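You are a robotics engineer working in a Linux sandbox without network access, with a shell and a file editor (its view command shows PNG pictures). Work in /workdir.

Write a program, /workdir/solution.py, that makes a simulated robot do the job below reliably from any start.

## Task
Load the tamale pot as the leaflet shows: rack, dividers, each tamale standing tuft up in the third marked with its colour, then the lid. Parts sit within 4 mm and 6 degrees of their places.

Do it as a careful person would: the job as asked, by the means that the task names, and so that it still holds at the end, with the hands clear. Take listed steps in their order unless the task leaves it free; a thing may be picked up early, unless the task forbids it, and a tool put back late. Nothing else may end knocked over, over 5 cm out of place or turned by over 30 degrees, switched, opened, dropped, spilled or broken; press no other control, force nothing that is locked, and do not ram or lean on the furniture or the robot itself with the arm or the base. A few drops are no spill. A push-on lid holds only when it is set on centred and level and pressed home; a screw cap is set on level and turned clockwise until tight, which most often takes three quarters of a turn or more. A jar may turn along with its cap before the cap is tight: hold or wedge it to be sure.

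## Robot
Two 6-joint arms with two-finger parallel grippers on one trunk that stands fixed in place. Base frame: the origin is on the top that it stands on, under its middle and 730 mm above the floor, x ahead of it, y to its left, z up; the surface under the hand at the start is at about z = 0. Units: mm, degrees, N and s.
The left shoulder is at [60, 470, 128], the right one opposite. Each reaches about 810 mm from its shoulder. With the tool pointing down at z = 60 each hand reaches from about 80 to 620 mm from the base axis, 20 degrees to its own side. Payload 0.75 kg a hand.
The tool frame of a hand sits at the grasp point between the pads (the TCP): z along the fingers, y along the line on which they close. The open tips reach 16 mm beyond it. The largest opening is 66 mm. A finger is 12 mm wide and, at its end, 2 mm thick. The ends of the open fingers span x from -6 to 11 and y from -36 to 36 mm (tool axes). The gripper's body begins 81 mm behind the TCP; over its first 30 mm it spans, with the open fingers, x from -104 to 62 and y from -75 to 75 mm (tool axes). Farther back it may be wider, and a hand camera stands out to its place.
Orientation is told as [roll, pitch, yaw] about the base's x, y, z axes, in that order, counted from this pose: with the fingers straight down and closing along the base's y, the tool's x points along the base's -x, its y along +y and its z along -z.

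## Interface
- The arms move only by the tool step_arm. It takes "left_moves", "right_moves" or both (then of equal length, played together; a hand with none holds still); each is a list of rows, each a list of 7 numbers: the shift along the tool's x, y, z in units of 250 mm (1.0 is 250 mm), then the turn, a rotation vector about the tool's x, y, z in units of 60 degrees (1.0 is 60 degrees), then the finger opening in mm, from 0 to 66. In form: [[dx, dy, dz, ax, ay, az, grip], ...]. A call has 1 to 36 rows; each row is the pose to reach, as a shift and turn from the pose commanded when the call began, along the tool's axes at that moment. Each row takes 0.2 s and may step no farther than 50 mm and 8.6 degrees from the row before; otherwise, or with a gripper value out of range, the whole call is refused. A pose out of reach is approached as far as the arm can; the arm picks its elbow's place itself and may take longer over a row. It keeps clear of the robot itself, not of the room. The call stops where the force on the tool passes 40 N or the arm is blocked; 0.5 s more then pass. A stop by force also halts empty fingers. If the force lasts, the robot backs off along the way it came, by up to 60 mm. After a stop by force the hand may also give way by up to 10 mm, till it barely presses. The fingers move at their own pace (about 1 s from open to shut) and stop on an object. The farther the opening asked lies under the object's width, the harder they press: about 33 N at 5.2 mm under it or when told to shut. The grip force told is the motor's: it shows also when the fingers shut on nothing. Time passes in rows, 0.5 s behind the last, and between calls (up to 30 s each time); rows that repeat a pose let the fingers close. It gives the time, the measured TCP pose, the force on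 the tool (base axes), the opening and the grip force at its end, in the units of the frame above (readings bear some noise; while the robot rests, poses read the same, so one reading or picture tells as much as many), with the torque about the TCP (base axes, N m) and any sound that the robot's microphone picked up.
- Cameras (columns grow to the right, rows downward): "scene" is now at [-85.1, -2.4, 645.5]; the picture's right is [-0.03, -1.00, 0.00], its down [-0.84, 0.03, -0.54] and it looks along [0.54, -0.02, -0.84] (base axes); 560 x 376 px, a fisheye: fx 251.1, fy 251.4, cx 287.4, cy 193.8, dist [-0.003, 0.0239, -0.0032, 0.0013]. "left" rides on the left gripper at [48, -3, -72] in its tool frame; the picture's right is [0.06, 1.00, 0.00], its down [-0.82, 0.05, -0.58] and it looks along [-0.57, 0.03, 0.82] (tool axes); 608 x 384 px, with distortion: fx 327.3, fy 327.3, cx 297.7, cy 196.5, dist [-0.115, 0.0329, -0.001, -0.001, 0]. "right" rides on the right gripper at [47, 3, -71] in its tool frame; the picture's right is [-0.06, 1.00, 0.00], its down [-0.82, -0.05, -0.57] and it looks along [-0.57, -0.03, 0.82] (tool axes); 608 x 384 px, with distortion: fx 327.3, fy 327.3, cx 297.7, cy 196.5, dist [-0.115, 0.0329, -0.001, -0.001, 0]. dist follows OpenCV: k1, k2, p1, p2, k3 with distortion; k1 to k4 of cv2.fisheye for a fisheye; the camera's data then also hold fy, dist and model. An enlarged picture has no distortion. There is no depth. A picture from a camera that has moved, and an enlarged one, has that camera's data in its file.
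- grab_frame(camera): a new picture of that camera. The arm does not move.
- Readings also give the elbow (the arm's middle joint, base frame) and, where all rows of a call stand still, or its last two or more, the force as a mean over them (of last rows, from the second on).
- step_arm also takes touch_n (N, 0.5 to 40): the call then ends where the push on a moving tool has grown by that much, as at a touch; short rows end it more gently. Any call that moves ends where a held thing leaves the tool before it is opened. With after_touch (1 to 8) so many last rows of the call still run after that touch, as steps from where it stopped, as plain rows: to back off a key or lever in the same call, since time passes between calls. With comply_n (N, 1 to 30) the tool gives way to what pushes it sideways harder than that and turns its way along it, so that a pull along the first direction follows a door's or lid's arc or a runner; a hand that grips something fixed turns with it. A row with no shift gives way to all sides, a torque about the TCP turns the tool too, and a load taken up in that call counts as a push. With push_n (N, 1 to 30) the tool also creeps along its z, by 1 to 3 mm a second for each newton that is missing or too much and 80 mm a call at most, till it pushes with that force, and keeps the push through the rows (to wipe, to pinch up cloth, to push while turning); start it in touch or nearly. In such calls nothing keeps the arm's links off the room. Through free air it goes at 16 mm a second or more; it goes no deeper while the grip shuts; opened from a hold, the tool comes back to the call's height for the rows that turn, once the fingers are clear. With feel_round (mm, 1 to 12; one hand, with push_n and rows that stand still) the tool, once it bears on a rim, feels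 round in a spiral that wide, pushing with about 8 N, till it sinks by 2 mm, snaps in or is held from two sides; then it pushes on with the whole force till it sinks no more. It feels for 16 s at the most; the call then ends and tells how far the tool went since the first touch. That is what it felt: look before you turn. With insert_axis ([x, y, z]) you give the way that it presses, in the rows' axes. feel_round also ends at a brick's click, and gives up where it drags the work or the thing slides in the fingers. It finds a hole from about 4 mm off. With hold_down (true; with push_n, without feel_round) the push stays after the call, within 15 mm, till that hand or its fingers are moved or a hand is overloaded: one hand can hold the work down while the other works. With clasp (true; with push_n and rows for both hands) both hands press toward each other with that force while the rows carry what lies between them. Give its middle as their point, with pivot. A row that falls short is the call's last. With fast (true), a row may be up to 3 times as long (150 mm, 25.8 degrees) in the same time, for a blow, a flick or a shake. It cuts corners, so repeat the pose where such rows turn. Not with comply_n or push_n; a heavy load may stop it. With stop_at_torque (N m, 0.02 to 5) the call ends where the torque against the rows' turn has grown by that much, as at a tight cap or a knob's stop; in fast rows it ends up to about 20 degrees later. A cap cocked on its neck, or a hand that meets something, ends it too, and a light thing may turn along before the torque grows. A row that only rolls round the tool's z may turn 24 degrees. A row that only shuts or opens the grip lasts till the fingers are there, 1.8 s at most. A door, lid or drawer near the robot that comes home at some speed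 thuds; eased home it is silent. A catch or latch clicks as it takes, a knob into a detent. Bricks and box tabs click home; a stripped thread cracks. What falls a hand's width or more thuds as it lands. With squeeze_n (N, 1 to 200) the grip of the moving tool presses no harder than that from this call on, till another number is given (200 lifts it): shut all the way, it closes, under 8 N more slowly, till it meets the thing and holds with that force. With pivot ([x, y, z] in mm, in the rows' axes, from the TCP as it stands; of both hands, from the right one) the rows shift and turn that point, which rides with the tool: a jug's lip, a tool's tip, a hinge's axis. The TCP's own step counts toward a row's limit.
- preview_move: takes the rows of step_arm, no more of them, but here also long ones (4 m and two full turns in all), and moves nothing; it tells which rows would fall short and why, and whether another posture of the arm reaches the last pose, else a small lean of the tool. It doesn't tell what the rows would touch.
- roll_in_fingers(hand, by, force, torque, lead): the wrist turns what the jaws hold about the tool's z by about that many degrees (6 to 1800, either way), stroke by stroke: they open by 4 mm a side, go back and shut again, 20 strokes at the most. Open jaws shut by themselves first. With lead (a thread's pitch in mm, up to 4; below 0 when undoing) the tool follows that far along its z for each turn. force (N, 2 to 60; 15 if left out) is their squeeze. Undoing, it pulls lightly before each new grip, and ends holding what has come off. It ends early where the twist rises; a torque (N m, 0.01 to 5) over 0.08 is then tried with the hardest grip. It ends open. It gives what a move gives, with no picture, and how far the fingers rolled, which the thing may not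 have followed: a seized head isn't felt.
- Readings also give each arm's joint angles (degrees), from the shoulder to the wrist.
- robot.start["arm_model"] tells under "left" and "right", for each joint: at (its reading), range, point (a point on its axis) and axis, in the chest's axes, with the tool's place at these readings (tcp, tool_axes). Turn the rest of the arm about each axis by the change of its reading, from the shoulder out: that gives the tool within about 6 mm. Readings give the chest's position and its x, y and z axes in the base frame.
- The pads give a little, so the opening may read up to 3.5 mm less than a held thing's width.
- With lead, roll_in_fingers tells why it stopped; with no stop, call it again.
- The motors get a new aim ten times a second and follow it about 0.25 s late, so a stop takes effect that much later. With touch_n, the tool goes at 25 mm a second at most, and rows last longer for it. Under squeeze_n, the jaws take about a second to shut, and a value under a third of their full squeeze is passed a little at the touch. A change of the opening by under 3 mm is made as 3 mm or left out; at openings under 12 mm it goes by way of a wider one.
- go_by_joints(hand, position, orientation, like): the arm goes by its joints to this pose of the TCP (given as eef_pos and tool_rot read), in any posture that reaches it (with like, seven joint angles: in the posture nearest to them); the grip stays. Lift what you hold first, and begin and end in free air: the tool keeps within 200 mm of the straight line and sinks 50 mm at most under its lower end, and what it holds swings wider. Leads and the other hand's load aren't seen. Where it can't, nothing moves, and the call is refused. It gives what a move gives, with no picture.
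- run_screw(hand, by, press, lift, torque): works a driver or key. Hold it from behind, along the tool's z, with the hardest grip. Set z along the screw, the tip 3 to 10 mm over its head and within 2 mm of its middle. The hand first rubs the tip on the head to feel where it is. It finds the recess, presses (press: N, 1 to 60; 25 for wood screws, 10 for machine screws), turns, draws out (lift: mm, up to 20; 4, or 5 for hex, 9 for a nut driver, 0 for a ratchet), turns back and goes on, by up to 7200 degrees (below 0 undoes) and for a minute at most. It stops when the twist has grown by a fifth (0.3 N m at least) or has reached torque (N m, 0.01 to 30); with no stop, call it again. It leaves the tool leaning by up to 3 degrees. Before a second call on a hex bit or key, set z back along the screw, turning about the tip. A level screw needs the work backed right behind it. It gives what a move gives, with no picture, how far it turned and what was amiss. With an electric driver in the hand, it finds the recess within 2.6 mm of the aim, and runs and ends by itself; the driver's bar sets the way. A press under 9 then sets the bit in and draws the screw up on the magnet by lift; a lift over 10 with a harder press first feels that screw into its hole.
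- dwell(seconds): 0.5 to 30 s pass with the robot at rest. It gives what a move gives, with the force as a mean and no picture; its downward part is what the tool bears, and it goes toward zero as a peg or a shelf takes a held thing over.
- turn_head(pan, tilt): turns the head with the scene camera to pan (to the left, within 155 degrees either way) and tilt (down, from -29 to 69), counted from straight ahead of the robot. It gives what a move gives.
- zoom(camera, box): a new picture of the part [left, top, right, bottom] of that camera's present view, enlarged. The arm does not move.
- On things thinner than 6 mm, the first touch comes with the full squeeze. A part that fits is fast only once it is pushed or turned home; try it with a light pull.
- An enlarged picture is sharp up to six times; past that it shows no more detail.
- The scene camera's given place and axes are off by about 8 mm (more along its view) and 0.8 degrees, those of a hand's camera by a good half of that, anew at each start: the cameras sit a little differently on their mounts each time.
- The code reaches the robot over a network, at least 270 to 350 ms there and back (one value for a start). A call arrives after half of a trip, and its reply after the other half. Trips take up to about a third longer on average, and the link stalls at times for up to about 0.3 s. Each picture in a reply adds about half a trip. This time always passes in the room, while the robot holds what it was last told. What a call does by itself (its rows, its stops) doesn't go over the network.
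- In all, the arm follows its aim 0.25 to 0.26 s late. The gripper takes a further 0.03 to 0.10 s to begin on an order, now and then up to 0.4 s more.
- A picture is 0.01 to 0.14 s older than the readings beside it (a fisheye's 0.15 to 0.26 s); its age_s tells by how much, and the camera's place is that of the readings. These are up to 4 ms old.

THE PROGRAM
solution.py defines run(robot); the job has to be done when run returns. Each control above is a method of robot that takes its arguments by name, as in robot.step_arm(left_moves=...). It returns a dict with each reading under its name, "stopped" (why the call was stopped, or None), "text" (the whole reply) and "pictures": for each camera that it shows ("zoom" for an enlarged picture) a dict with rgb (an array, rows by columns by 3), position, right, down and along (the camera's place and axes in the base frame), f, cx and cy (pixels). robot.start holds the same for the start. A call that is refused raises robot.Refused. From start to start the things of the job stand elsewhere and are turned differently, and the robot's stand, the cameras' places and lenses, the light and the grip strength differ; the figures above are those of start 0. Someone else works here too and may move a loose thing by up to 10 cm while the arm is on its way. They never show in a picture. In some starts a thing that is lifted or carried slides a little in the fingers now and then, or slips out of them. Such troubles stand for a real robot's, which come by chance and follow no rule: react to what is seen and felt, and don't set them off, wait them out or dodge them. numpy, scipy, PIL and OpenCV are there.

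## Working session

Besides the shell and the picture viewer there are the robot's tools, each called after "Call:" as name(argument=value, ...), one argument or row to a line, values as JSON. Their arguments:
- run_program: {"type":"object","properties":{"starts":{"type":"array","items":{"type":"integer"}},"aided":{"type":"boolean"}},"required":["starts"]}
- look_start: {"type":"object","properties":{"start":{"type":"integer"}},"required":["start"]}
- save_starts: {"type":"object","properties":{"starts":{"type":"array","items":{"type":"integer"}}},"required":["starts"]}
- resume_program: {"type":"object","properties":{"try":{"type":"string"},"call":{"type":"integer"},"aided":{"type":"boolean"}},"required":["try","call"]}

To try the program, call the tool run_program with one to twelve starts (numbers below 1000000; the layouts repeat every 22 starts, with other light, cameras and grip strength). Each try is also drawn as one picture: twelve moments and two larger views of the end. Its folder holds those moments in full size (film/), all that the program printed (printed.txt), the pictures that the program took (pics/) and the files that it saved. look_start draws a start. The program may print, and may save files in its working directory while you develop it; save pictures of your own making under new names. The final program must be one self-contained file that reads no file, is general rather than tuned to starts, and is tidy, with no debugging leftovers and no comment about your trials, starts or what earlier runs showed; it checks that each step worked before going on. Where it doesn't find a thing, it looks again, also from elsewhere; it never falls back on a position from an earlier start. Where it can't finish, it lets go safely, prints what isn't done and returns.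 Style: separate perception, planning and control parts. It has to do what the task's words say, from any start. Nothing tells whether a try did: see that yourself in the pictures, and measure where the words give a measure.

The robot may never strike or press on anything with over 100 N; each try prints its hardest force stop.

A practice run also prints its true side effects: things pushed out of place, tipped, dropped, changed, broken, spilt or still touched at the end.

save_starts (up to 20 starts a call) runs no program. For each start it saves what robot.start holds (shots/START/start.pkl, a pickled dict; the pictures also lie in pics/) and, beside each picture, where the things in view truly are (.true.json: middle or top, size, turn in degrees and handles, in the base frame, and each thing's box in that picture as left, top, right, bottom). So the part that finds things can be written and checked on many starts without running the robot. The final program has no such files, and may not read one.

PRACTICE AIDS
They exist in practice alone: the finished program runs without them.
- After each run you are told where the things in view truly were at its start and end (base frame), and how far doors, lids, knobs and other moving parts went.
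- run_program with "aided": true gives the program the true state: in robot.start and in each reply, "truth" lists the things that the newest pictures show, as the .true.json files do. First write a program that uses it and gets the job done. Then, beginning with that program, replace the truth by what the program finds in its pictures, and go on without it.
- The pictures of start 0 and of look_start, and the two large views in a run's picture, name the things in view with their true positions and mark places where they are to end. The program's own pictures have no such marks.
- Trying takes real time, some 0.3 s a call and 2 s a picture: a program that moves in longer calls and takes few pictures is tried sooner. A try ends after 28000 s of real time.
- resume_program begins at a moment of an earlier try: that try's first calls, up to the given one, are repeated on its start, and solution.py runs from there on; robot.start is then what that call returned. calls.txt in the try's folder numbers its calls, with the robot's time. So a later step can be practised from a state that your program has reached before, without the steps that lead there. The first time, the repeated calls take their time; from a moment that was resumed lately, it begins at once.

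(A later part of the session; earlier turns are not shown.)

```bash
cd /workdir; ls; ls src dev runs; wc -l src/*.py; cat dev/build.sh
```

```text
dev
pics
runs
shots
solution.py
src
start0
dev:
base.py
build.sh
cals.pkl
core.py
e1.py
e2.py
e3.py
e4.py
e5.py
e6.py
e7.py
harness.py
l2.py
lg.py
mkcal.py
mont.py
none.py
p1.py
t1.py
t10.py
t11.py
t12.py
t13.py
t14.py
t15.py
t16.py
t17.py
t18.py
t19.py
t2.py
t20.py
t21.py
t22.py
t23.py
t24.py
t25.py
t26.py
t27.py
t28.py
t29.py
t3.py
t30.py
t4.py
t5.py
t6.py
t7.py
t8.py
t9.py

runs:
002_start1
004_start0
005_start0
006_start1
006_start2
007_start3
008_start1
009_start1
010_start1
011_start0
011_start11
011_start13
011_start15
011_start16
011_start19
011_start21
011_start4
011_start7
011_start9
012_start0
012_start1
012_start2
012_start4
012_start5
012_start7
013_start0
013_start1
013_start2
013_start4
013_start5
014_start0

src:
00_head.py
10_geom.py
20_view.py
22_pot.py
24_tamale.py
26_parts.py
40_shapes.py
45_plan.py
60_ctrl.py
70_rig.py
80_scout.py
90_job.py
   46 src/00_head.py
  198 src/10_geom.py
  234 src/20_view.py
  114 src/22_pot.py
  154 src/24_tamale.py
  155 src/26_parts.py
  213 src/40_shapes.py
  218 src/45_plan.py
  156 src/60_ctrl.py
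   52 src/70_rig.py
  170 src/80_scout.py
  234 src/90_job.py
 1944 total
#!/bin/bash
cd /workdir
cat src/*.py > dev/core.py
if [ -n "$1" ]; then cat dev/core.py dev/harness.py dev/$1.py > solution.py; else cp dev/core.py solution.py; fi
python3 -c "import solution"
```

```bash
cd /workdir; cat src/00_head.py src/10_geom.py src/40_shapes.py
```

```text
"""Load the tamale pot: rack, three dividers, nine tamales, lid.

The file has five parts: geometry, perception, planning, control and the job.
Lengths are in mm and angles in degrees; a pose is a 4 x 4 matrix in the base frame.
"""
import contextlib
import copy
import itertools
from dataclasses import dataclass, field, replace
from functools import cached_property, partial

import cv2
import numpy as np
from scipy import ndimage
from scipy.optimize import least_squares
from scipy.spatial import cKDTree
from scipy.spatial.transform import Rotation

# Sizes of the parts. A part's frame stands on its underside, with z up. The x axis of the pot
# points away from the pink mark, at a rail; that of the rack points at a notch.
HANDS = {"left": 1, "right": -1}
COLOURS = ("pink", "red", "green")
THIRDS = (0.0, 120.0, 240.0)
BOARD_SIZE, BOARD_TOP = (360.0, 780.0), 9.0
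POT_INNER, POT_OUTER, POT_HEIGHT, POT_FLOOR, RAIL_HEIGHT = 90.0, 94.0, 142.0, 2.5, 110.5
MARK_INSIDE, MARK_OUTSIDE = (89.55, 25.9, 115.2, 138.8), (92.35, 14.0, 104.8, 133.0)    # radius, half angle, from, to
MARK_LEVEL = 127.0
RACK_RADIUS, RACK_DECK, RACK_HEIGHT, HUB_RADIUS = 88.0, 26.0, 108.0, 16.0
HOLE_RINGS, HOLE_SPAN, HOLE_LEVEL = ((30.0, 2), (46.0, 4), (61.0, 5), (76.0, 6)), 104.0, 24.8
DIVIDER_LENGTH, DIVIDER_HEIGHT, DIVIDER_THICKNESS = 83.0, 98.0, 2.0
TAMALE_PROFILE = np.array([(0, 15.9), (3, 17.8), (8, 19.1), (35, 19.6), (48, 19.4), (58, 17.6), (66, 15.6),
                           (71, 13.2), (76, 9.1), (82, 8.7), (100, 11.7)])    # height, radius
TAMALE_BANDS = ((35.6, 41.1, 20.4), (75.9, 81.9, 8.9))                        # from, to, radius
TAMALE_HEIGHT, TAMALE_RADIUS, TUFT_TOP = 100.0, 19.5, (10.8, 100.3)
LID_RADIUS, LID_HEIGHT, KNOB_RADIUS, KNOB_LOW = 95.0, 43.0, 15.0, 29.0
LID_RIM, KNOB_TOP, KNOB_FOOT = (94.8, 8.0), (13.3, 42.5), (15.0, 29.0)    # radius, height
STAND_HEIGHT, LID_SKIRT = 18.0, 7.0
DIVIDER_SEAT, TAMALE_SEATS = 47.0, ((66.3, -37.0), (66.3, 37.0), (39.5, 0.0))    # radius, angle from the mark
FINGERTIP, PINCH = 17.0, 10.0    # how far beyond the TCP the fingers end, and where they pinch
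TABLE = ((-130.0, 680.0), (-620.0, 620.0))    # the range of x and of y in which parts are sought


class Trouble(Exception):
    """A step did not work out."""


# ======================================================================================
# Geometry
# ======================================================================================

inv = np.linalg.inv
FINGERS_DOWN = np.diag([-1.0, 1.0, -1.0])
UP = np.array([0.0, 0.0, 1.0])


def norm(v):
    return np.linalg.norm(v, axis=-1)


def unit(v):
    return v / np.maximum(norm(v), 1e-9)[..., None]


def wrap(angle, period=360.0):
    return (angle + period / 2) % period - period / 2


def polar(radius, angle, z=0.0):
    a = np.radians(angle)
    return np.stack(np.broadcast_arrays(radius * np.cos(a), radius * np.sin(a), z), axis=-1)


def bearing(v):
    return np.degrees(np.arctan2(v[..., 1], v[..., 0]))


def grid(*axes):
    """All combinations of the given values, one to a row."""
    return np.stack(np.meshgrid(*axes, indexing="ij"), axis=-1).reshape(-1, len(axes)).astype(float)


def shift(x, y=None, z=None):
    offset = np.asarray(x, float) if y is None else np.stack(np.broadcast_arrays(x, y, z), axis=-1)
    pose = np.tile(np.eye(4), offset.shape[:-1] + (1, 1))
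    pose[..., :3, 3] = offset
    return pose


def turn(axis, angle):
    a = np.radians(np.asarray(angle, float))
    i, j = {"x": (1, 2), "y": (2, 0), "z": (0, 1)}[axis]
    pose = np.tile(np.eye(4), a.shape + (1, 1))
    pose[..., i, i] = pose[..., j, j] = np.cos(a)
    pose[..., j, i] = np.sin(a)
    pose[..., i, j] = -np.sin(a)
    return pose


def make_pose(rotation, position=(0, 0, 0)):
    pose = shift(position)
    pose[..., :3, :3] = rotation
    return pose


def upright(position, yaw=0.0):
    return shift(position) @ turn("z", yaw)


def pointing(heading, lean, spin=0.0):
    """Tool orientation: fingers down, their tips swung by `lean` towards `heading`."""
    return turn("z", heading) @ turn("y", -np.asarray(lean)) @ turn("z", spin) @ make_pose(FINGERS_DOWN)


def from_step(step):
    """The pose of a shift and a rotation vector."""
    return make_pose(Rotation.from_rotvec(step[..., 3:], degrees=True).as_matrix(), step[..., :3])


def to_step(pose):
    return np.concatenate([pose[..., :3, 3], Rotation.from_matrix(pose[..., :3, :3]).as_rotvec(degrees=True)], -1)


def apply(pose, points):
    return np.asarray(points, float) @ np.swapaxes(pose[..., :3, :3], -1, -2) + (
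        pose[..., None, :3, 3] if pose.ndim > 2 else pose[:3, 3])


def place_of(pose):
    return pose[..., :3, 3]


def yaw_of(pose):
    return bearing(pose[..., :3, 0])


def tilt_of(pose):
    return np.degrees(np.arccos(np.clip(pose[..., 2, 2], -1, 1)))


def blend(first, last, shares):
    """Poses on the straight way from one pose to another."""
    return first @ from_step(np.outer(shares, to_step(inv(first) @ last)))


@dataclass
class Solid:
    """A box with two half widths, or a tube with an outer and an inner radius, between two heights."""
    pose: np.ndarray
    low: float
    high: float
    halves: tuple = None
    outer: float = None
    inner: float = -np.inf

    @cached_property
    def bounds(self):
        x, y = self.halves or (self.outer, self.outer)
        corners = apply(self.pose, grid([-x, x], [-y, y], [self.low, self.high]))
        return corners.min(0), corners.max(0)

    def distance(self, points):
        x, y, z = apply(inv(self.pose), points).T
        sides = np.abs([x, y]).T - self.halves if self.halves else \
            np.maximum(np.hypot(x, y) - self.outer, self.inner - np.hypot(x, y))
        excess = np.column_stack([sides, np.maximum(z - self.high, self.low - z)])
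        return norm(np.maximum(excess, 0)) + np.minimum(excess.max(-1), 0)


def clearance(solids, middles, radii, far=30.0):
    """For each row of spheres, its distance from the nearest solid, told up to `far`."""
    low, high = (middles - radii[:, None]).min(1) - far, (middles + radii[:, None]).max(1) + far
    gaps = np.full(len(middles), far)
    for solid in solids:
        near = (low < solid.bounds[1]).all(-1) & (high > solid.bounds[0]).all(-1)
        if near.any():
            distances = solid.distance(middles[near].reshape(-1, 3)).reshape(-1, len(radii)) - radii
            gaps[near] = np.minimum(gaps[near], distances.min(-1))
    return gaps


class Chain:
    """Kinematics of one arm. Joints: waist, shoulder, elbow, forearm roll, wrist, tool roll."""

    USED = [0, 1, 3, 4, 5, 6]

    def __init__(self, model, chest):
        at, points, axes, self.limits = (np.array(model[key], float)[self.USED]
                                         for key in ("at", "point", "axis", "range"))
        shoulder, elbow, wrist, tcp = points[1], points[2], points[4], np.array(model["tcp"])
        self.shoulder = self.read_shoulder = shoulder + chest
        self.offsets = np.zeros(6)
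        self.upper, self.fore, self.tool = norm(elbow - shoulder), norm(wrist - elbow), norm(tcp - wrist)
        self.signs = np.sign([axes[0][2], 1, 1, axes[3] @ (wrist - elbow), 1, axes[5] @ (tcp - wrist)])
        ahead = polar(1.0, self.signs[0] * at[0])
        self.crook = np.degrees(np.arctan2((elbow - shoulder) @ ahead, (elbow - shoulder)[2])) - at[1]
        self.flange = np.eye(4)
        roll = bearing(self.pose(at)[:3, :3].T @ model["tool_axes"][0])
        self.flange = turn("z", 90 * round(roll / 90))

    def corrected(self, offsets, displacement):
        """The true arm, whose joints and shoulder differ from their readings by so much."""
        chain = copy.copy(self)
        chain.offsets, chain.shoulder, chain.limits = offsets, self.shoulder + displacement, self.limits + offsets[:, None]
        return chain

    def as_read(self, joints):
        """The tool pose that the robot tells at these true joint angles."""
        return shift(self.read_shoulder - self.shoulder) @ self.pose(joints - self.offsets)

    def links(self, joints):
        """The elbow's place, the wrist's place and the tool's pose."""
        q = np.moveaxis(joints * self.signs, -1, 0)
        waist = turn("z", q[0])
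        forearm = waist @ turn("y", q[1] + q[2])
        elbow = self.shoulder + self.upper * (waist @ turn("y", q[1] + self.crook))[..., :3, 2]
        wrist = elbow + self.fore * forearm[..., :3, 2]
        tool = forearm @ turn("z", q[3]) @ turn("y", q[4]) @ turn("z", q[5]) @ self.flange
        tool[..., :3, 3] = wrist + self.tool * tool[..., :3, 2]
        return elbow, wrist, tool

    def pose(self, joints):
        return self.links(joints)[2]

    def joints(self, pose):
        """The elbow-up joint angles for a tool pose; out of reach, the arm is stretched."""
        span = place_of(pose) - self.tool * pose[..., :3, 2] - self.shoulder
        length, waist = norm(span), bearing(span)

        def corner(a, b, opposite):
            return np.degrees(np.arccos(np.clip((a * a + b * b - opposite ** 2) / (2 * a * b), -1, 1)))

        upper = np.degrees(np.arccos(span[..., 2] / length)) - corner(self.upper, length, self.fore)
        fore = upper + 180 - corner(self.upper, self.fore, length)
        rest = turn("y", -fore) @ turn("z", -waist) @ pose @ self.flange.T
        roll, spin = bearing(rest[..., :3, 2]), bearing(rest[..., 2, :3] * [-1, 1, 1])
        shoulder = upper - self.crook
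        return np.stack([waist, shoulder, fore - shoulder, roll, tilt_of(rest), spin], -1) * self.signs

    def slack(self, joints):
        """Degrees left to the nearest joint limit, to a stretched elbow or to a straight wrist."""
        to_limit = np.minimum(joints - self.limits[:, 0], self.limits[:, 1] - joints).min(-1) - 5
        return np.minimum(to_limit, np.minimum(joints[..., 2] - self.crook - 22, joints[..., 4] - 15))


# ======================================================================================
# Planning: the shapes of the station, the parts and the arms
# ======================================================================================

def balls(middles, radius):
    return np.column_stack([middles, np.broadcast_to(radius, len(middles))])


def finger_edges(opening, depths):
    """Points on the long edges of both fingers in the tool frame, as [finger, edge, depth]."""
    half = np.interp(depths, [-62, -50, FINGERTIP], [20, 28, 5.75])
    middle = np.interp(depths, [-50, FINGERTIP], [0, 1.75])
    thickness = np.clip(1.5 + 0.43 * (15 - depths), 1.5, 29)
    return np.array([[np.column_stack([middle + edge * half, side * (opening / 2 + face * thickness), depths])
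                      for edge, face in itertools.product((-1, 1), (0, 1))] for side in (-1, 1)])


def finger_balls(opening):
    edges = finger_edges(opening, np.r_[FINGERTIP:-28:-3.0, -31:-76:-8.0])
    return balls(np.concatenate([edges[:, 1::2].reshape(-1, 3), edges[:, ::2, ::2].reshape(-1, 3)]), 0)


GRIPPER_BALLS = np.concatenate([
    balls(grid([-8, 8], np.linspace(-63, 63, 9), [-88]), 15),          # the rail of the fingers
    balls([(49, 0, -84), (34, 0, -100)], 14),                          # the camera
    balls(grid([-98, -75], [-9, 9], [-122, -112]), 22),                # the bracket opposite
    balls([(-45, 0, -115), (-12, 0, -122)], (22, 32)),
    balls(grid([0], [0], [-150, -175, -200]), 38)])                    # the wrist


def keep_out(chain):
    """The room round an arm's foot into which the robot does not let the hand go."""
    return Solid(shift(chain.read_shoulder * [1, 1, 0]), 0, 86, outer=113)


def arm_clearance(solids, chain, joints, opening, load=None):
    """How far the forearm, the gripper and the spheres of a load in the tool frame stay from the solids."""
    elbow, wrist, tool = chain.links(joints)
    forearm = wrist[:, None] + np.linspace(0, 0.8, 6)[:, None] * (elbow - wrist)[:, None]
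    gaps = clearance(solids, forearm, np.full(6, 36.0))
    near_foot = norm(place_of(tool) - chain.shoulder) < 300
    checks = [(solids, tool, slice(None), group) for group in (GRIPPER_BALLS, finger_balls(opening), load) if group is not None]
    if near_foot.any():
        checks += [([keep_out(chain)], chain.as_read(joints[near_foot]), near_foot, group) for *_, group in checks[:2]]
    for others, poses, rows, group in checks:
        gaps[rows] = np.minimum(gaps[rows], clearance(others, apply(poses, group[:, :3]), group[:, 3]))
    return gaps


def robot_solids(shoulders):
    """The table, the camera's pole and the feet of the arms."""
    solids = [Solid(np.eye(4), -100, 0, (2000, 2000)), Solid(np.eye(4), 0, 25, outer=50), Solid(np.eye(4), 0, 700, outer=35)]
    for x, y, _ in shoulders:
        solids += [Solid(shift(x, y, 0), 0, high, outer=radius) for high, radius in ((10, 105), (50, 76), (170, 58))]
        solids.append(Solid(shift(x - 130, y, 0), 0, 75, (80, 50)))
    return solids


def station_solids(board, pot):
    """The board, the leaflet that leans behind it, and the pot with its handles and rails."""
    leaflet = board @ shift(BOARD_SIZE[0] / 2 + 3, 0, 0) @ turn("y", 19) @ shift(60, 0, 0)
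    return [Solid(board, 0, BOARD_TOP, tuple(np.array(BOARD_SIZE) / 2)), Solid(leaflet, 0, 290, (60, 220)),
            Solid(pot, 0, POT_HEIGHT, outer=POT_OUTER, inner=POT_INNER), Solid(pot, 0, POT_FLOOR, outer=POT_OUTER),
            *(Solid(pot @ shift(0, side * 107, 0), 95, 125, (32, 15)) for side in (-1, 1)),
            *(Solid(pot @ upright(polar(87.0, third), third), 0, RAIL_HEIGHT, (3, 5)) for third in THIRDS)]


def stand_solid(pose):
    """The stand of a divider."""
    return Solid(pose, 0, STAND_HEIGHT, (37, 12))


def holds(places, headings, leans):
    """Tool poses whose fingertips pinch at the given places of a part."""
    heading, lean = grid(headings, leans).T
    return (shift(places)[:, None] @ pointing(heading, lean) @ shift(-1, 0, -PINCH)).reshape(-1, 4, 4)


def disc_balls(radius, low, high):
    half = (high - low) / 2
    return balls(np.concatenate([polar(r, np.arange(0, 360, 10), low + half) for r in (radius - half, radius / 2)]), half)


@dataclass
class Shape:
    """What planning knows of a kind of part, in the part's own frame."""
    solids: list        # each as the arguments of a Solid after its pose
    balls: np.ndarray
    alike: np.ndarray   # turns that leave the part looking the same
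    grasps: np.ndarray
    width: float        # where it is grasped
    squeeze: float
    slope: float = 0.12    # how much more than needed the line between the fingers may slope


ANY_TURN = turn("z", np.arange(0, 360, 10))
TAMALE_SOLIDS = [(0, 62, None, TAMALE_RADIUS), (62, 72, None, 16), (72, TAMALE_HEIGHT, None, 11.7)]
TAMALE_BALLS = np.concatenate([balls(grid([0], [0], [20, 35, 50, 64, 88]), (19.5, 19.5, 19.5, 16, 12)),
                               balls(polar(12.0, np.arange(0, 360, 45), 5), 5)])
SHAPES = {
    "rack": Shape([(0, RACK_DECK - 2, None, RACK_RADIUS), (0, RACK_HEIGHT, None, HUB_RADIUS)],
                  disc_balls(RACK_RADIUS, 0, RACK_DECK), turn("z", THIRDS),
                  holds([(0, 0, RACK_HEIGHT - 14)], np.arange(0, 120, 10), np.arange(5, 36, 5)), 2 * HUB_RADIUS, 30),
    "divider": Shape([(0, DIVIDER_HEIGHT, (DIVIDER_LENGTH / 2, DIVIDER_THICKNESS / 2))],
                     balls(grid(np.linspace(-0.5, 0.5, 7) * DIVIDER_LENGTH, [0], np.linspace(0, DIVIDER_HEIGHT, 8)), 1),
                     turn("z", [0, 180]), holds(grid([-12, 0, 12], [0], [DIVIDER_HEIGHT - 14]), [0], np.arange(-40, 41, 5)),
                     DIVIDER_THICKNESS, 30),
    "tamale": Shape(TAMALE_SOLIDS, TAMALE_BALLS, ANY_TURN, holds([(0, 0, 90)], [0], np.arange(-10, 36, 5)), 21, 6),
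    "lid": Shape([(0, 14, None, LID_RADIUS), (0, 22, None, 50), (0, LID_HEIGHT, None, KNOB_RADIUS)],
                 disc_balls(LID_RADIUS, 0, 16), ANY_TURN,
                 holds([(0, 0, KNOB_LOW + 5)], [0], np.arange(0, 36, 5)), 2 * KNOB_RADIUS, 30)}
# A lying tamale is lifted by its body, or pulled along by its tuft.
BY_THE_BODY = replace(SHAPES["tamale"], width=2 * TAMALE_RADIUS, slope=0.4,
                      grasps=holds([(0, 0, 44)], [0], np.r_[-125:-39:5, 40:126:5]) @ shift(0, 0, 3))
BY_THE_TUFT = replace(SHAPES["tamale"], slope=0.6, grasps=holds([(0, 0, 90)], [0], np.r_[-130:-49:10, 50:131:10]))


@dataclass(eq=False)
class Part:
    kind: str
    pose: np.ndarray
    colour: str = None

    @property
    def name(self):
        return f"{self.colour} {self.kind}" if self.colour else self.kind

    @property
    def lies(self):
        return self.kind == "tamale" and tilt_of(self.pose) > 45

    @property
    def shape(self):
        return BY_THE_BODY if self.lies else SHAPES[self.kind]

    @property
    def middle(self):
        return self.shape.solids[-1][1] / 2 * UP

    @property
    def solids(self):
        return [Solid(self.pose, *size) for size in self.shape.solids]


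@dataclass(eq=False)
class Seat:
    """A place in the pot's frame, what belongs there, and the part that is there."""
    kind: str
    pose: np.ndarray
    colour: str = None
    after: tuple = ()    # the seats to be filled before this one
    part: Part = None
    visits: int = 0

    name = Part.name


def leaflet_seats(thirds):
    """The places of the leaflet's steps. In each third the tamale next to the hub comes last."""
    deck = POT_FLOOR + RACK_DECK
    seats = [Seat("rack", shift(0, 0, POT_FLOOR))]
    seats += [Seat("divider", upright(polar(DIVIDER_SEAT, third, deck), third), after=tuple(seats)) for third in THIRDS]
    frame = tuple(seats)
    for colour in COLOURS:
        *outer, inner = (shift(polar(radius, thirds[colour] + angle, deck)) for radius, angle in TAMALE_SEATS)
        seats += [Seat("tamale", pose, colour, frame) for pose in outer]
        seats.append(Seat("tamale", inner, colour, frame + tuple(seats[-2:])))
    return seats + [Seat("lid", shift(0, 0, POT_HEIGHT - LID_SKIRT), after=tuple(seats))]


def off_seat(part, place):
    """How many millimetres and degrees a part is off its place."""
    error, period = inv(place) @ part.pose, 360 / len(part.shape.alike)
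    return norm(apply(error, part.middle) - part.middle), max(tilt_of(error), abs(wrap(yaw_of(error), period)) * (period > 10))


@dataclass
class World:
    """All that is known of the work place."""
    fixed: list
    pot: np.ndarray = None
    thirds: dict = None
    board: np.ndarray = None
    stands: list = field(default_factory=list)
    loose: list = field(default_factory=list)
    seats: list = field(default_factory=list)
    failed: list = field(default_factory=list)    # tool poses at which a grasp came to nothing

    @property
    def parts(self):
        return self.loose + [seat.part for seat in self.seats if seat.part]

    @property
    def open_seats(self):
        return [seat for seat in self.seats if not seat.part and all(other.part for other in seat.after)]

    def solids(self, without=None):
        station = [] if self.board is None else station_solids(self.board, self.pot)
        return (self.fixed + station + list(map(stand_solid, self.stands))
                + [solid for part in self.parts if part is not without for solid in part.solids])

    def in_pot(self, pose):
        return norm(place_of(inv(self.pot) @ pose)[..., :2]) < POT_OUTER

    def missing(self, name):
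        """How many parts of a name are neither in their seats nor known to be elsewhere."""
        return sum(seat.name == name for seat in self.seats) - sum(part.name == name for part in self.parts)

    def move_pot(self, pose):
        for part in self.parts:
            if self.in_pot(part.pose):
                part.pose = pose @ inv(self.pot) @ part.pose
        self.pot = pose
```

```bash
cd /workdir; cat src/45_plan.py
```

```text
# ======================================================================================
# Planning: grasps and ways
# ======================================================================================

STAND_OFF = 70.0     # from this far back along the fingers the hand comes in, and there it goes back to
WIDE, NARROW, SNUG = 24.0, 14.0, 9.0    # how much wider than a part the fingers open, by the room there is
EASY, FAIR = 6.5, 10.0    # a transfer that costs less ends the search for one of its kind, or of any kind


def raised(poses, height):
    return shift(0, 0, height) @ poses


def backed(poses, distance):
    return poses @ shift(0, 0, -np.asarray(distance, float))


def hover_height(world, pose):
    """How far above a resting pose a part hangs clear of the pot's rim or of the table."""
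    rim = place_of(world.pot)[2] + POT_HEIGHT
    return np.where(world.in_pot(pose), np.maximum(rim + 10 - place_of(pose)[..., 2], 25), 35.0)


def strain(solids, chain, tools, rise, opening):
    """How hard it is for an arm to come to each tool pose and to leave it; infinite if it cannot."""
    ways = np.stack([tools, raised(tools, 0.12 * rise), raised(tools, 0.3 * rise), raised(tools, rise),
                     backed(tools, 0.3 * STAND_OFF), backed(tools, STAND_OFF)], 1)
    joints = chain.joints(ways)
    slack = chain.slack(joints).min(1)
    able = (slack > 0) & (np.ptp(joints, axis=1).max(-1) < 70)
    costs = np.full(len(tools), np.inf)
    if able.any():
        gap = arm_clearance(solids, chain, joints[able].reshape(-1, 6), opening).reshape(able.sum(), -1).min(1)
        twist = ((joints[able, 0][:, [3, 5]] / [100, 140]) ** 2).sum(-1)
        costs[able] = np.where(gap > -1.5, 25 / (np.maximum(gap, -1.5) + 4) + 4 / (slack[able] + 2) + twist, np.inf)
    return costs


def easiest(solids, world, chain, poses, grasps, opening, slope):
    """For each grasp, the least strain with the part in any of the poses, and which pose that is."""
    tools = poses[:, None] @ grasps
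    slopes = np.abs(tools[..., 2, 1])
    level = slopes < slopes.min() + slope
    rise = np.broadcast_to(hover_height(world, poses)[:, None], level.shape)
    costs = np.full(level.shape, np.inf)
    costs[level] = strain(solids, chain, tools[level], rise[level], opening) + 4 * (slopes[level] - slopes.min())
    for failed in world.failed:
        costs += 20 * (norm((tools - failed)[..., :3, 2:] * [80, 1]).max(-1) < 15)
    return costs.min(0), costs.argmin(0)


@dataclass
class Transfer:
    """One arm takes a part at `source` with a grasp and sets it down at `target`."""
    cost: float
    hand: str
    part: Part
    shape: Shape
    opening: float
    grasp: np.ndarray
    source: np.ndarray
    target: np.ndarray
    seat: Seat = None


def plan_transfer(world, chains, part, shape, targets, spare):
    """The easiest way to bring a part to one of the target poses, or None."""
    sources, targets = part.pose @ shape.alike, (targets[:, None] @ shape.alike).reshape(-1, 4, 4)
    opening, best = shape.width + (SNUG if world.in_pot(part.pose) else spare), None
    for hand, chain in chains.items() if len(targets) else ():
        taking, source = easiest(world.solids(), world, chain, sources, shape.grasps, opening, shape.slope)
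        able = np.isfinite(taking)
        if able.any():
            grasps = shape.grasps[able]
            leaving, target = easiest(world.solids(part), world, chain, targets, grasps, shape.width + SNUG, 0.12)
            costs = taking[able] + leaving + 2 * (spare < WIDE)
            k = costs.argmin()
            if costs[k] < (best.cost if best else np.inf):
                best = Transfer(costs[k], hand, part, shape, opening, grasps[k], sources[source[able][k]], targets[target[k]])
    return best


def roomiest(world, chains, part, places, most):
    """Of places for the middle of a part, a few that have room round them and are easy to reach."""
    solids = [solid for solid in world.solids(part) if solid.bounds[1][2] > BOARD_TOP + 1] + list(map(keep_out, chains.values()))
    room = np.min([solid.distance(places * [1, 1, 0] + 25 * UP) for solid in solids], 0)
    reach = np.min([np.abs(norm(places - chain.shoulder) - 330) for chain in chains.values()], 0)
    merit = np.minimum(room, 110) - 0.1 * reach - 0.05 * norm(places - place_of(part.pose))
    merit[(room < 50) | world.in_pot(shift(places))] = -np.inf
    chosen = []
    while len(chosen) < most and np.isfinite(merit.max(initial=-np.inf)):
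        chosen.append(places[merit.argmax()])
        merit[norm(places - chosen[-1]) < 70] = -np.inf
    return np.reshape(chosen, (-1, 3))


def free_spots(world, chains, part):
    """Level places on the board or the table where a tamale can be set down."""
    places = grid(np.arange(130, 480, 20), np.arange(-480, 481, 20), [0])
    places = places[np.abs(beyond_board(world.board, places)) > 35]
    places[:, 2] = ground(world.board, places)
    return shift(roomiest(world, chains, part, places, 5))


def pull_targets(world, chains, part):
    """Poses with more room to which a lying tamale can be pulled in a straight line."""
    middle, spheres = apply(part.pose, TAMALE_HEIGHT / 2 * UP), part.shape.balls
    steps = polar(*grid([60, 100], np.arange(0, 360, 20)).T)
    swept = apply(shift(np.linspace(0, 1, 12)[:, None, None] * steps + 6 * UP) @ part.pose, spheres[:, :3])
    gaps = clearance(world.solids(part), swept.reshape(-1, len(spheres), 3), spheres[:, 3]).reshape(12, -1)
    ends = (middle + steps)[gaps.min(0) > min(gaps[0, 0], 3) - 1]
    ends = ends[(np.abs(ends[:, 1]) < 520) & (ends[:, 0] > 0) & (ground(world.board, ends) == ground(world.board, middle))]
    return shift(roomiest(world, chains, part, ends, 3) - middle) @ part.pose


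def loadings(world, chains, parts, spare):
    """Transfers that bring one of the parts straight into its seat."""
    for part, seat in itertools.product(parts, world.open_seats):
        if part.name == seat.name and not part.lies:
            plan = plan_transfer(world, chains, part, part.shape, (world.pot @ seat.pose)[None], spare)
            if plan:
                yield replace(plan, seat=seat)


def detours(world, chains, parts, spare):
    """Transfers that stand a tamale up, lay it down handier, or pull it into the open."""
    laid = turn("z", np.arange(90, 271, 30)) @ shift(-TAMALE_HEIGHT / 2, 0, TAMALE_RADIUS) @ turn("y", 90)
    for part in parts:
        spots = free_spots(world, chains, part)
        kinds = [(part.shape, spots, 0)]
        if part.lies:
            kinds.append((BY_THE_BODY, (spots[:3, None] @ laid).reshape(-1, 4, 4), 3))
            kinds += [(BY_THE_TUFT, pull_targets(world, chains, part), 2)] * (not world.in_pot(part.pose))
        for shape, targets, extra in kinds:
            plan = plan_transfer(world, chains, part, shape, targets, spare)
            if plan:
                yield replace(plan, cost=plan.cost + extra)


def cheapest(plans, enough):
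    best = None
    for plan in plans:
        if best is None or plan.cost < best.cost:
            best = plan
        if best.cost < enough:
            break
    return best


def next_transfer(world, chains):
    """What to move next, or None. What has gone astray in the pot comes first."""
    kinds = {seat.kind for seat in world.open_seats}
    parts = [part for part in world.loose if world.in_pot(part.pose)] or [part for part in world.loose if part.kind in kinds]
    parts.sort(key=lambda part: (part.lies, -norm(place_of(part.pose) - place_of(world.pot)) * (part.kind == "divider")))
    tamales = [part for part in parts if part.kind == "tamale"]
    searches = (cheapest(search(world, chains, some, spare), enough)
                for search, some, enough in ((loadings, parts, EASY), (detours, tamales, FAIR)) for spare in (WIDE, NARROW))
    return cheapest(filter(None, searches), FAIR)


def straight_way(chain, first, last):
    """Joint angles that take the tool straight from one pose to another."""
    step = to_step(inv(first) @ last)
    return chain.joints(blend(first, last, np.linspace(0, 1, 3 + int(max(norm(step[:3]) / 6, norm(step[3:]) / 2)))))


def arched_way(chain, first, last, arch, upward):
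    """Joint angles between two postures, the shoulder leaning back by `arch` in the middle.

    `upward`, a direction in the tool frame, is kept from swaying on the way.
    """
    shares = np.linspace(0, 1, 4 + int(np.abs(last - first).max() / 2.5 + arch))[:, None]
    line = first + shares * (last - first)
    _, wrist, tool = chain.links(line)
    arched = chain.links(line - arch * np.sin(np.pi * shares) * [0, 1, 0, 0, 0, 0])[1]
    sway = np.zeros((len(line), 3))
    if upward is not None:
        now = tool[:, :3, :3] @ upward
        wanted = unit(now[0] + shares * (now[-1] - now[0]))
        sway = unit(np.cross(now, wanted)) * np.degrees(np.arccos(np.clip((now * wanted).sum(-1), -1, 1)))[:, None]
    return chain.joints(from_step(np.hstack([arched, sway])) @ shift(-wrist) @ tool)


def plan_way(solids, chain, joints, goal, opening, load=None, upward=None):
    """Legs of joint angles to a tool pose: straight up, across and straight down, as far as needed."""

    def gaps(way):
        able = chain.slack(way).min() > min(chain.slack(way[[0, -1]]).min(), 0) - 3 and np.abs(np.diff(way, axis=0)).max() < 15
        return arm_clearance(solids, chain, way, opening, load) if able else np.full(len(way), -np.inf)

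    def columns(pose):
        found = []
        for height in (0, 30, 60, 95, 130, 170):
            way = straight_way(chain, pose, raised(pose, height))
            room = gaps(way)
            if height and (room.min() < min(room[0], 2) - 2 or not np.isfinite(room[0]) or chain.slack(way[-1]) < 0):
                break
            found.append((height, way, room[-1]))
        return found

    options = sorted(itertools.product(columns(chain.pose(joints)), columns(goal), (0, 10, 20, 35)),
                     key=lambda option: option[0][0] + option[1][0] + 5 * option[2] + 30 * bool(option[0][0]) + 30 * bool(option[1][0]))
    tried = {}
    for margin, at_ends in ((24, 18), (18, 9), (9, 5), (3, 1)):
        for index, ((up, rise, first_room), (down, fall, last_room), arch) in enumerate(options):
            if min(first_room, last_room) < at_ends:
                continue
            if index not in tried:
                across = arched_way(chain, rise[-1], fall[-1], arch, upward)
                tried[index] = across, gaps(across)
            across, room = tried[index]
            tcp = place_of(chain.pose(across))
            needed = np.minimum(at_ends - 1 + 0.1 * np.minimum(norm(tcp - tcp[0]), norm(tcp - tcp[-1])), margin)
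            if (room > needed).all():
                return [rise] * bool(up) + [across] + [fall[::-1]] * bool(down)
    return None
```

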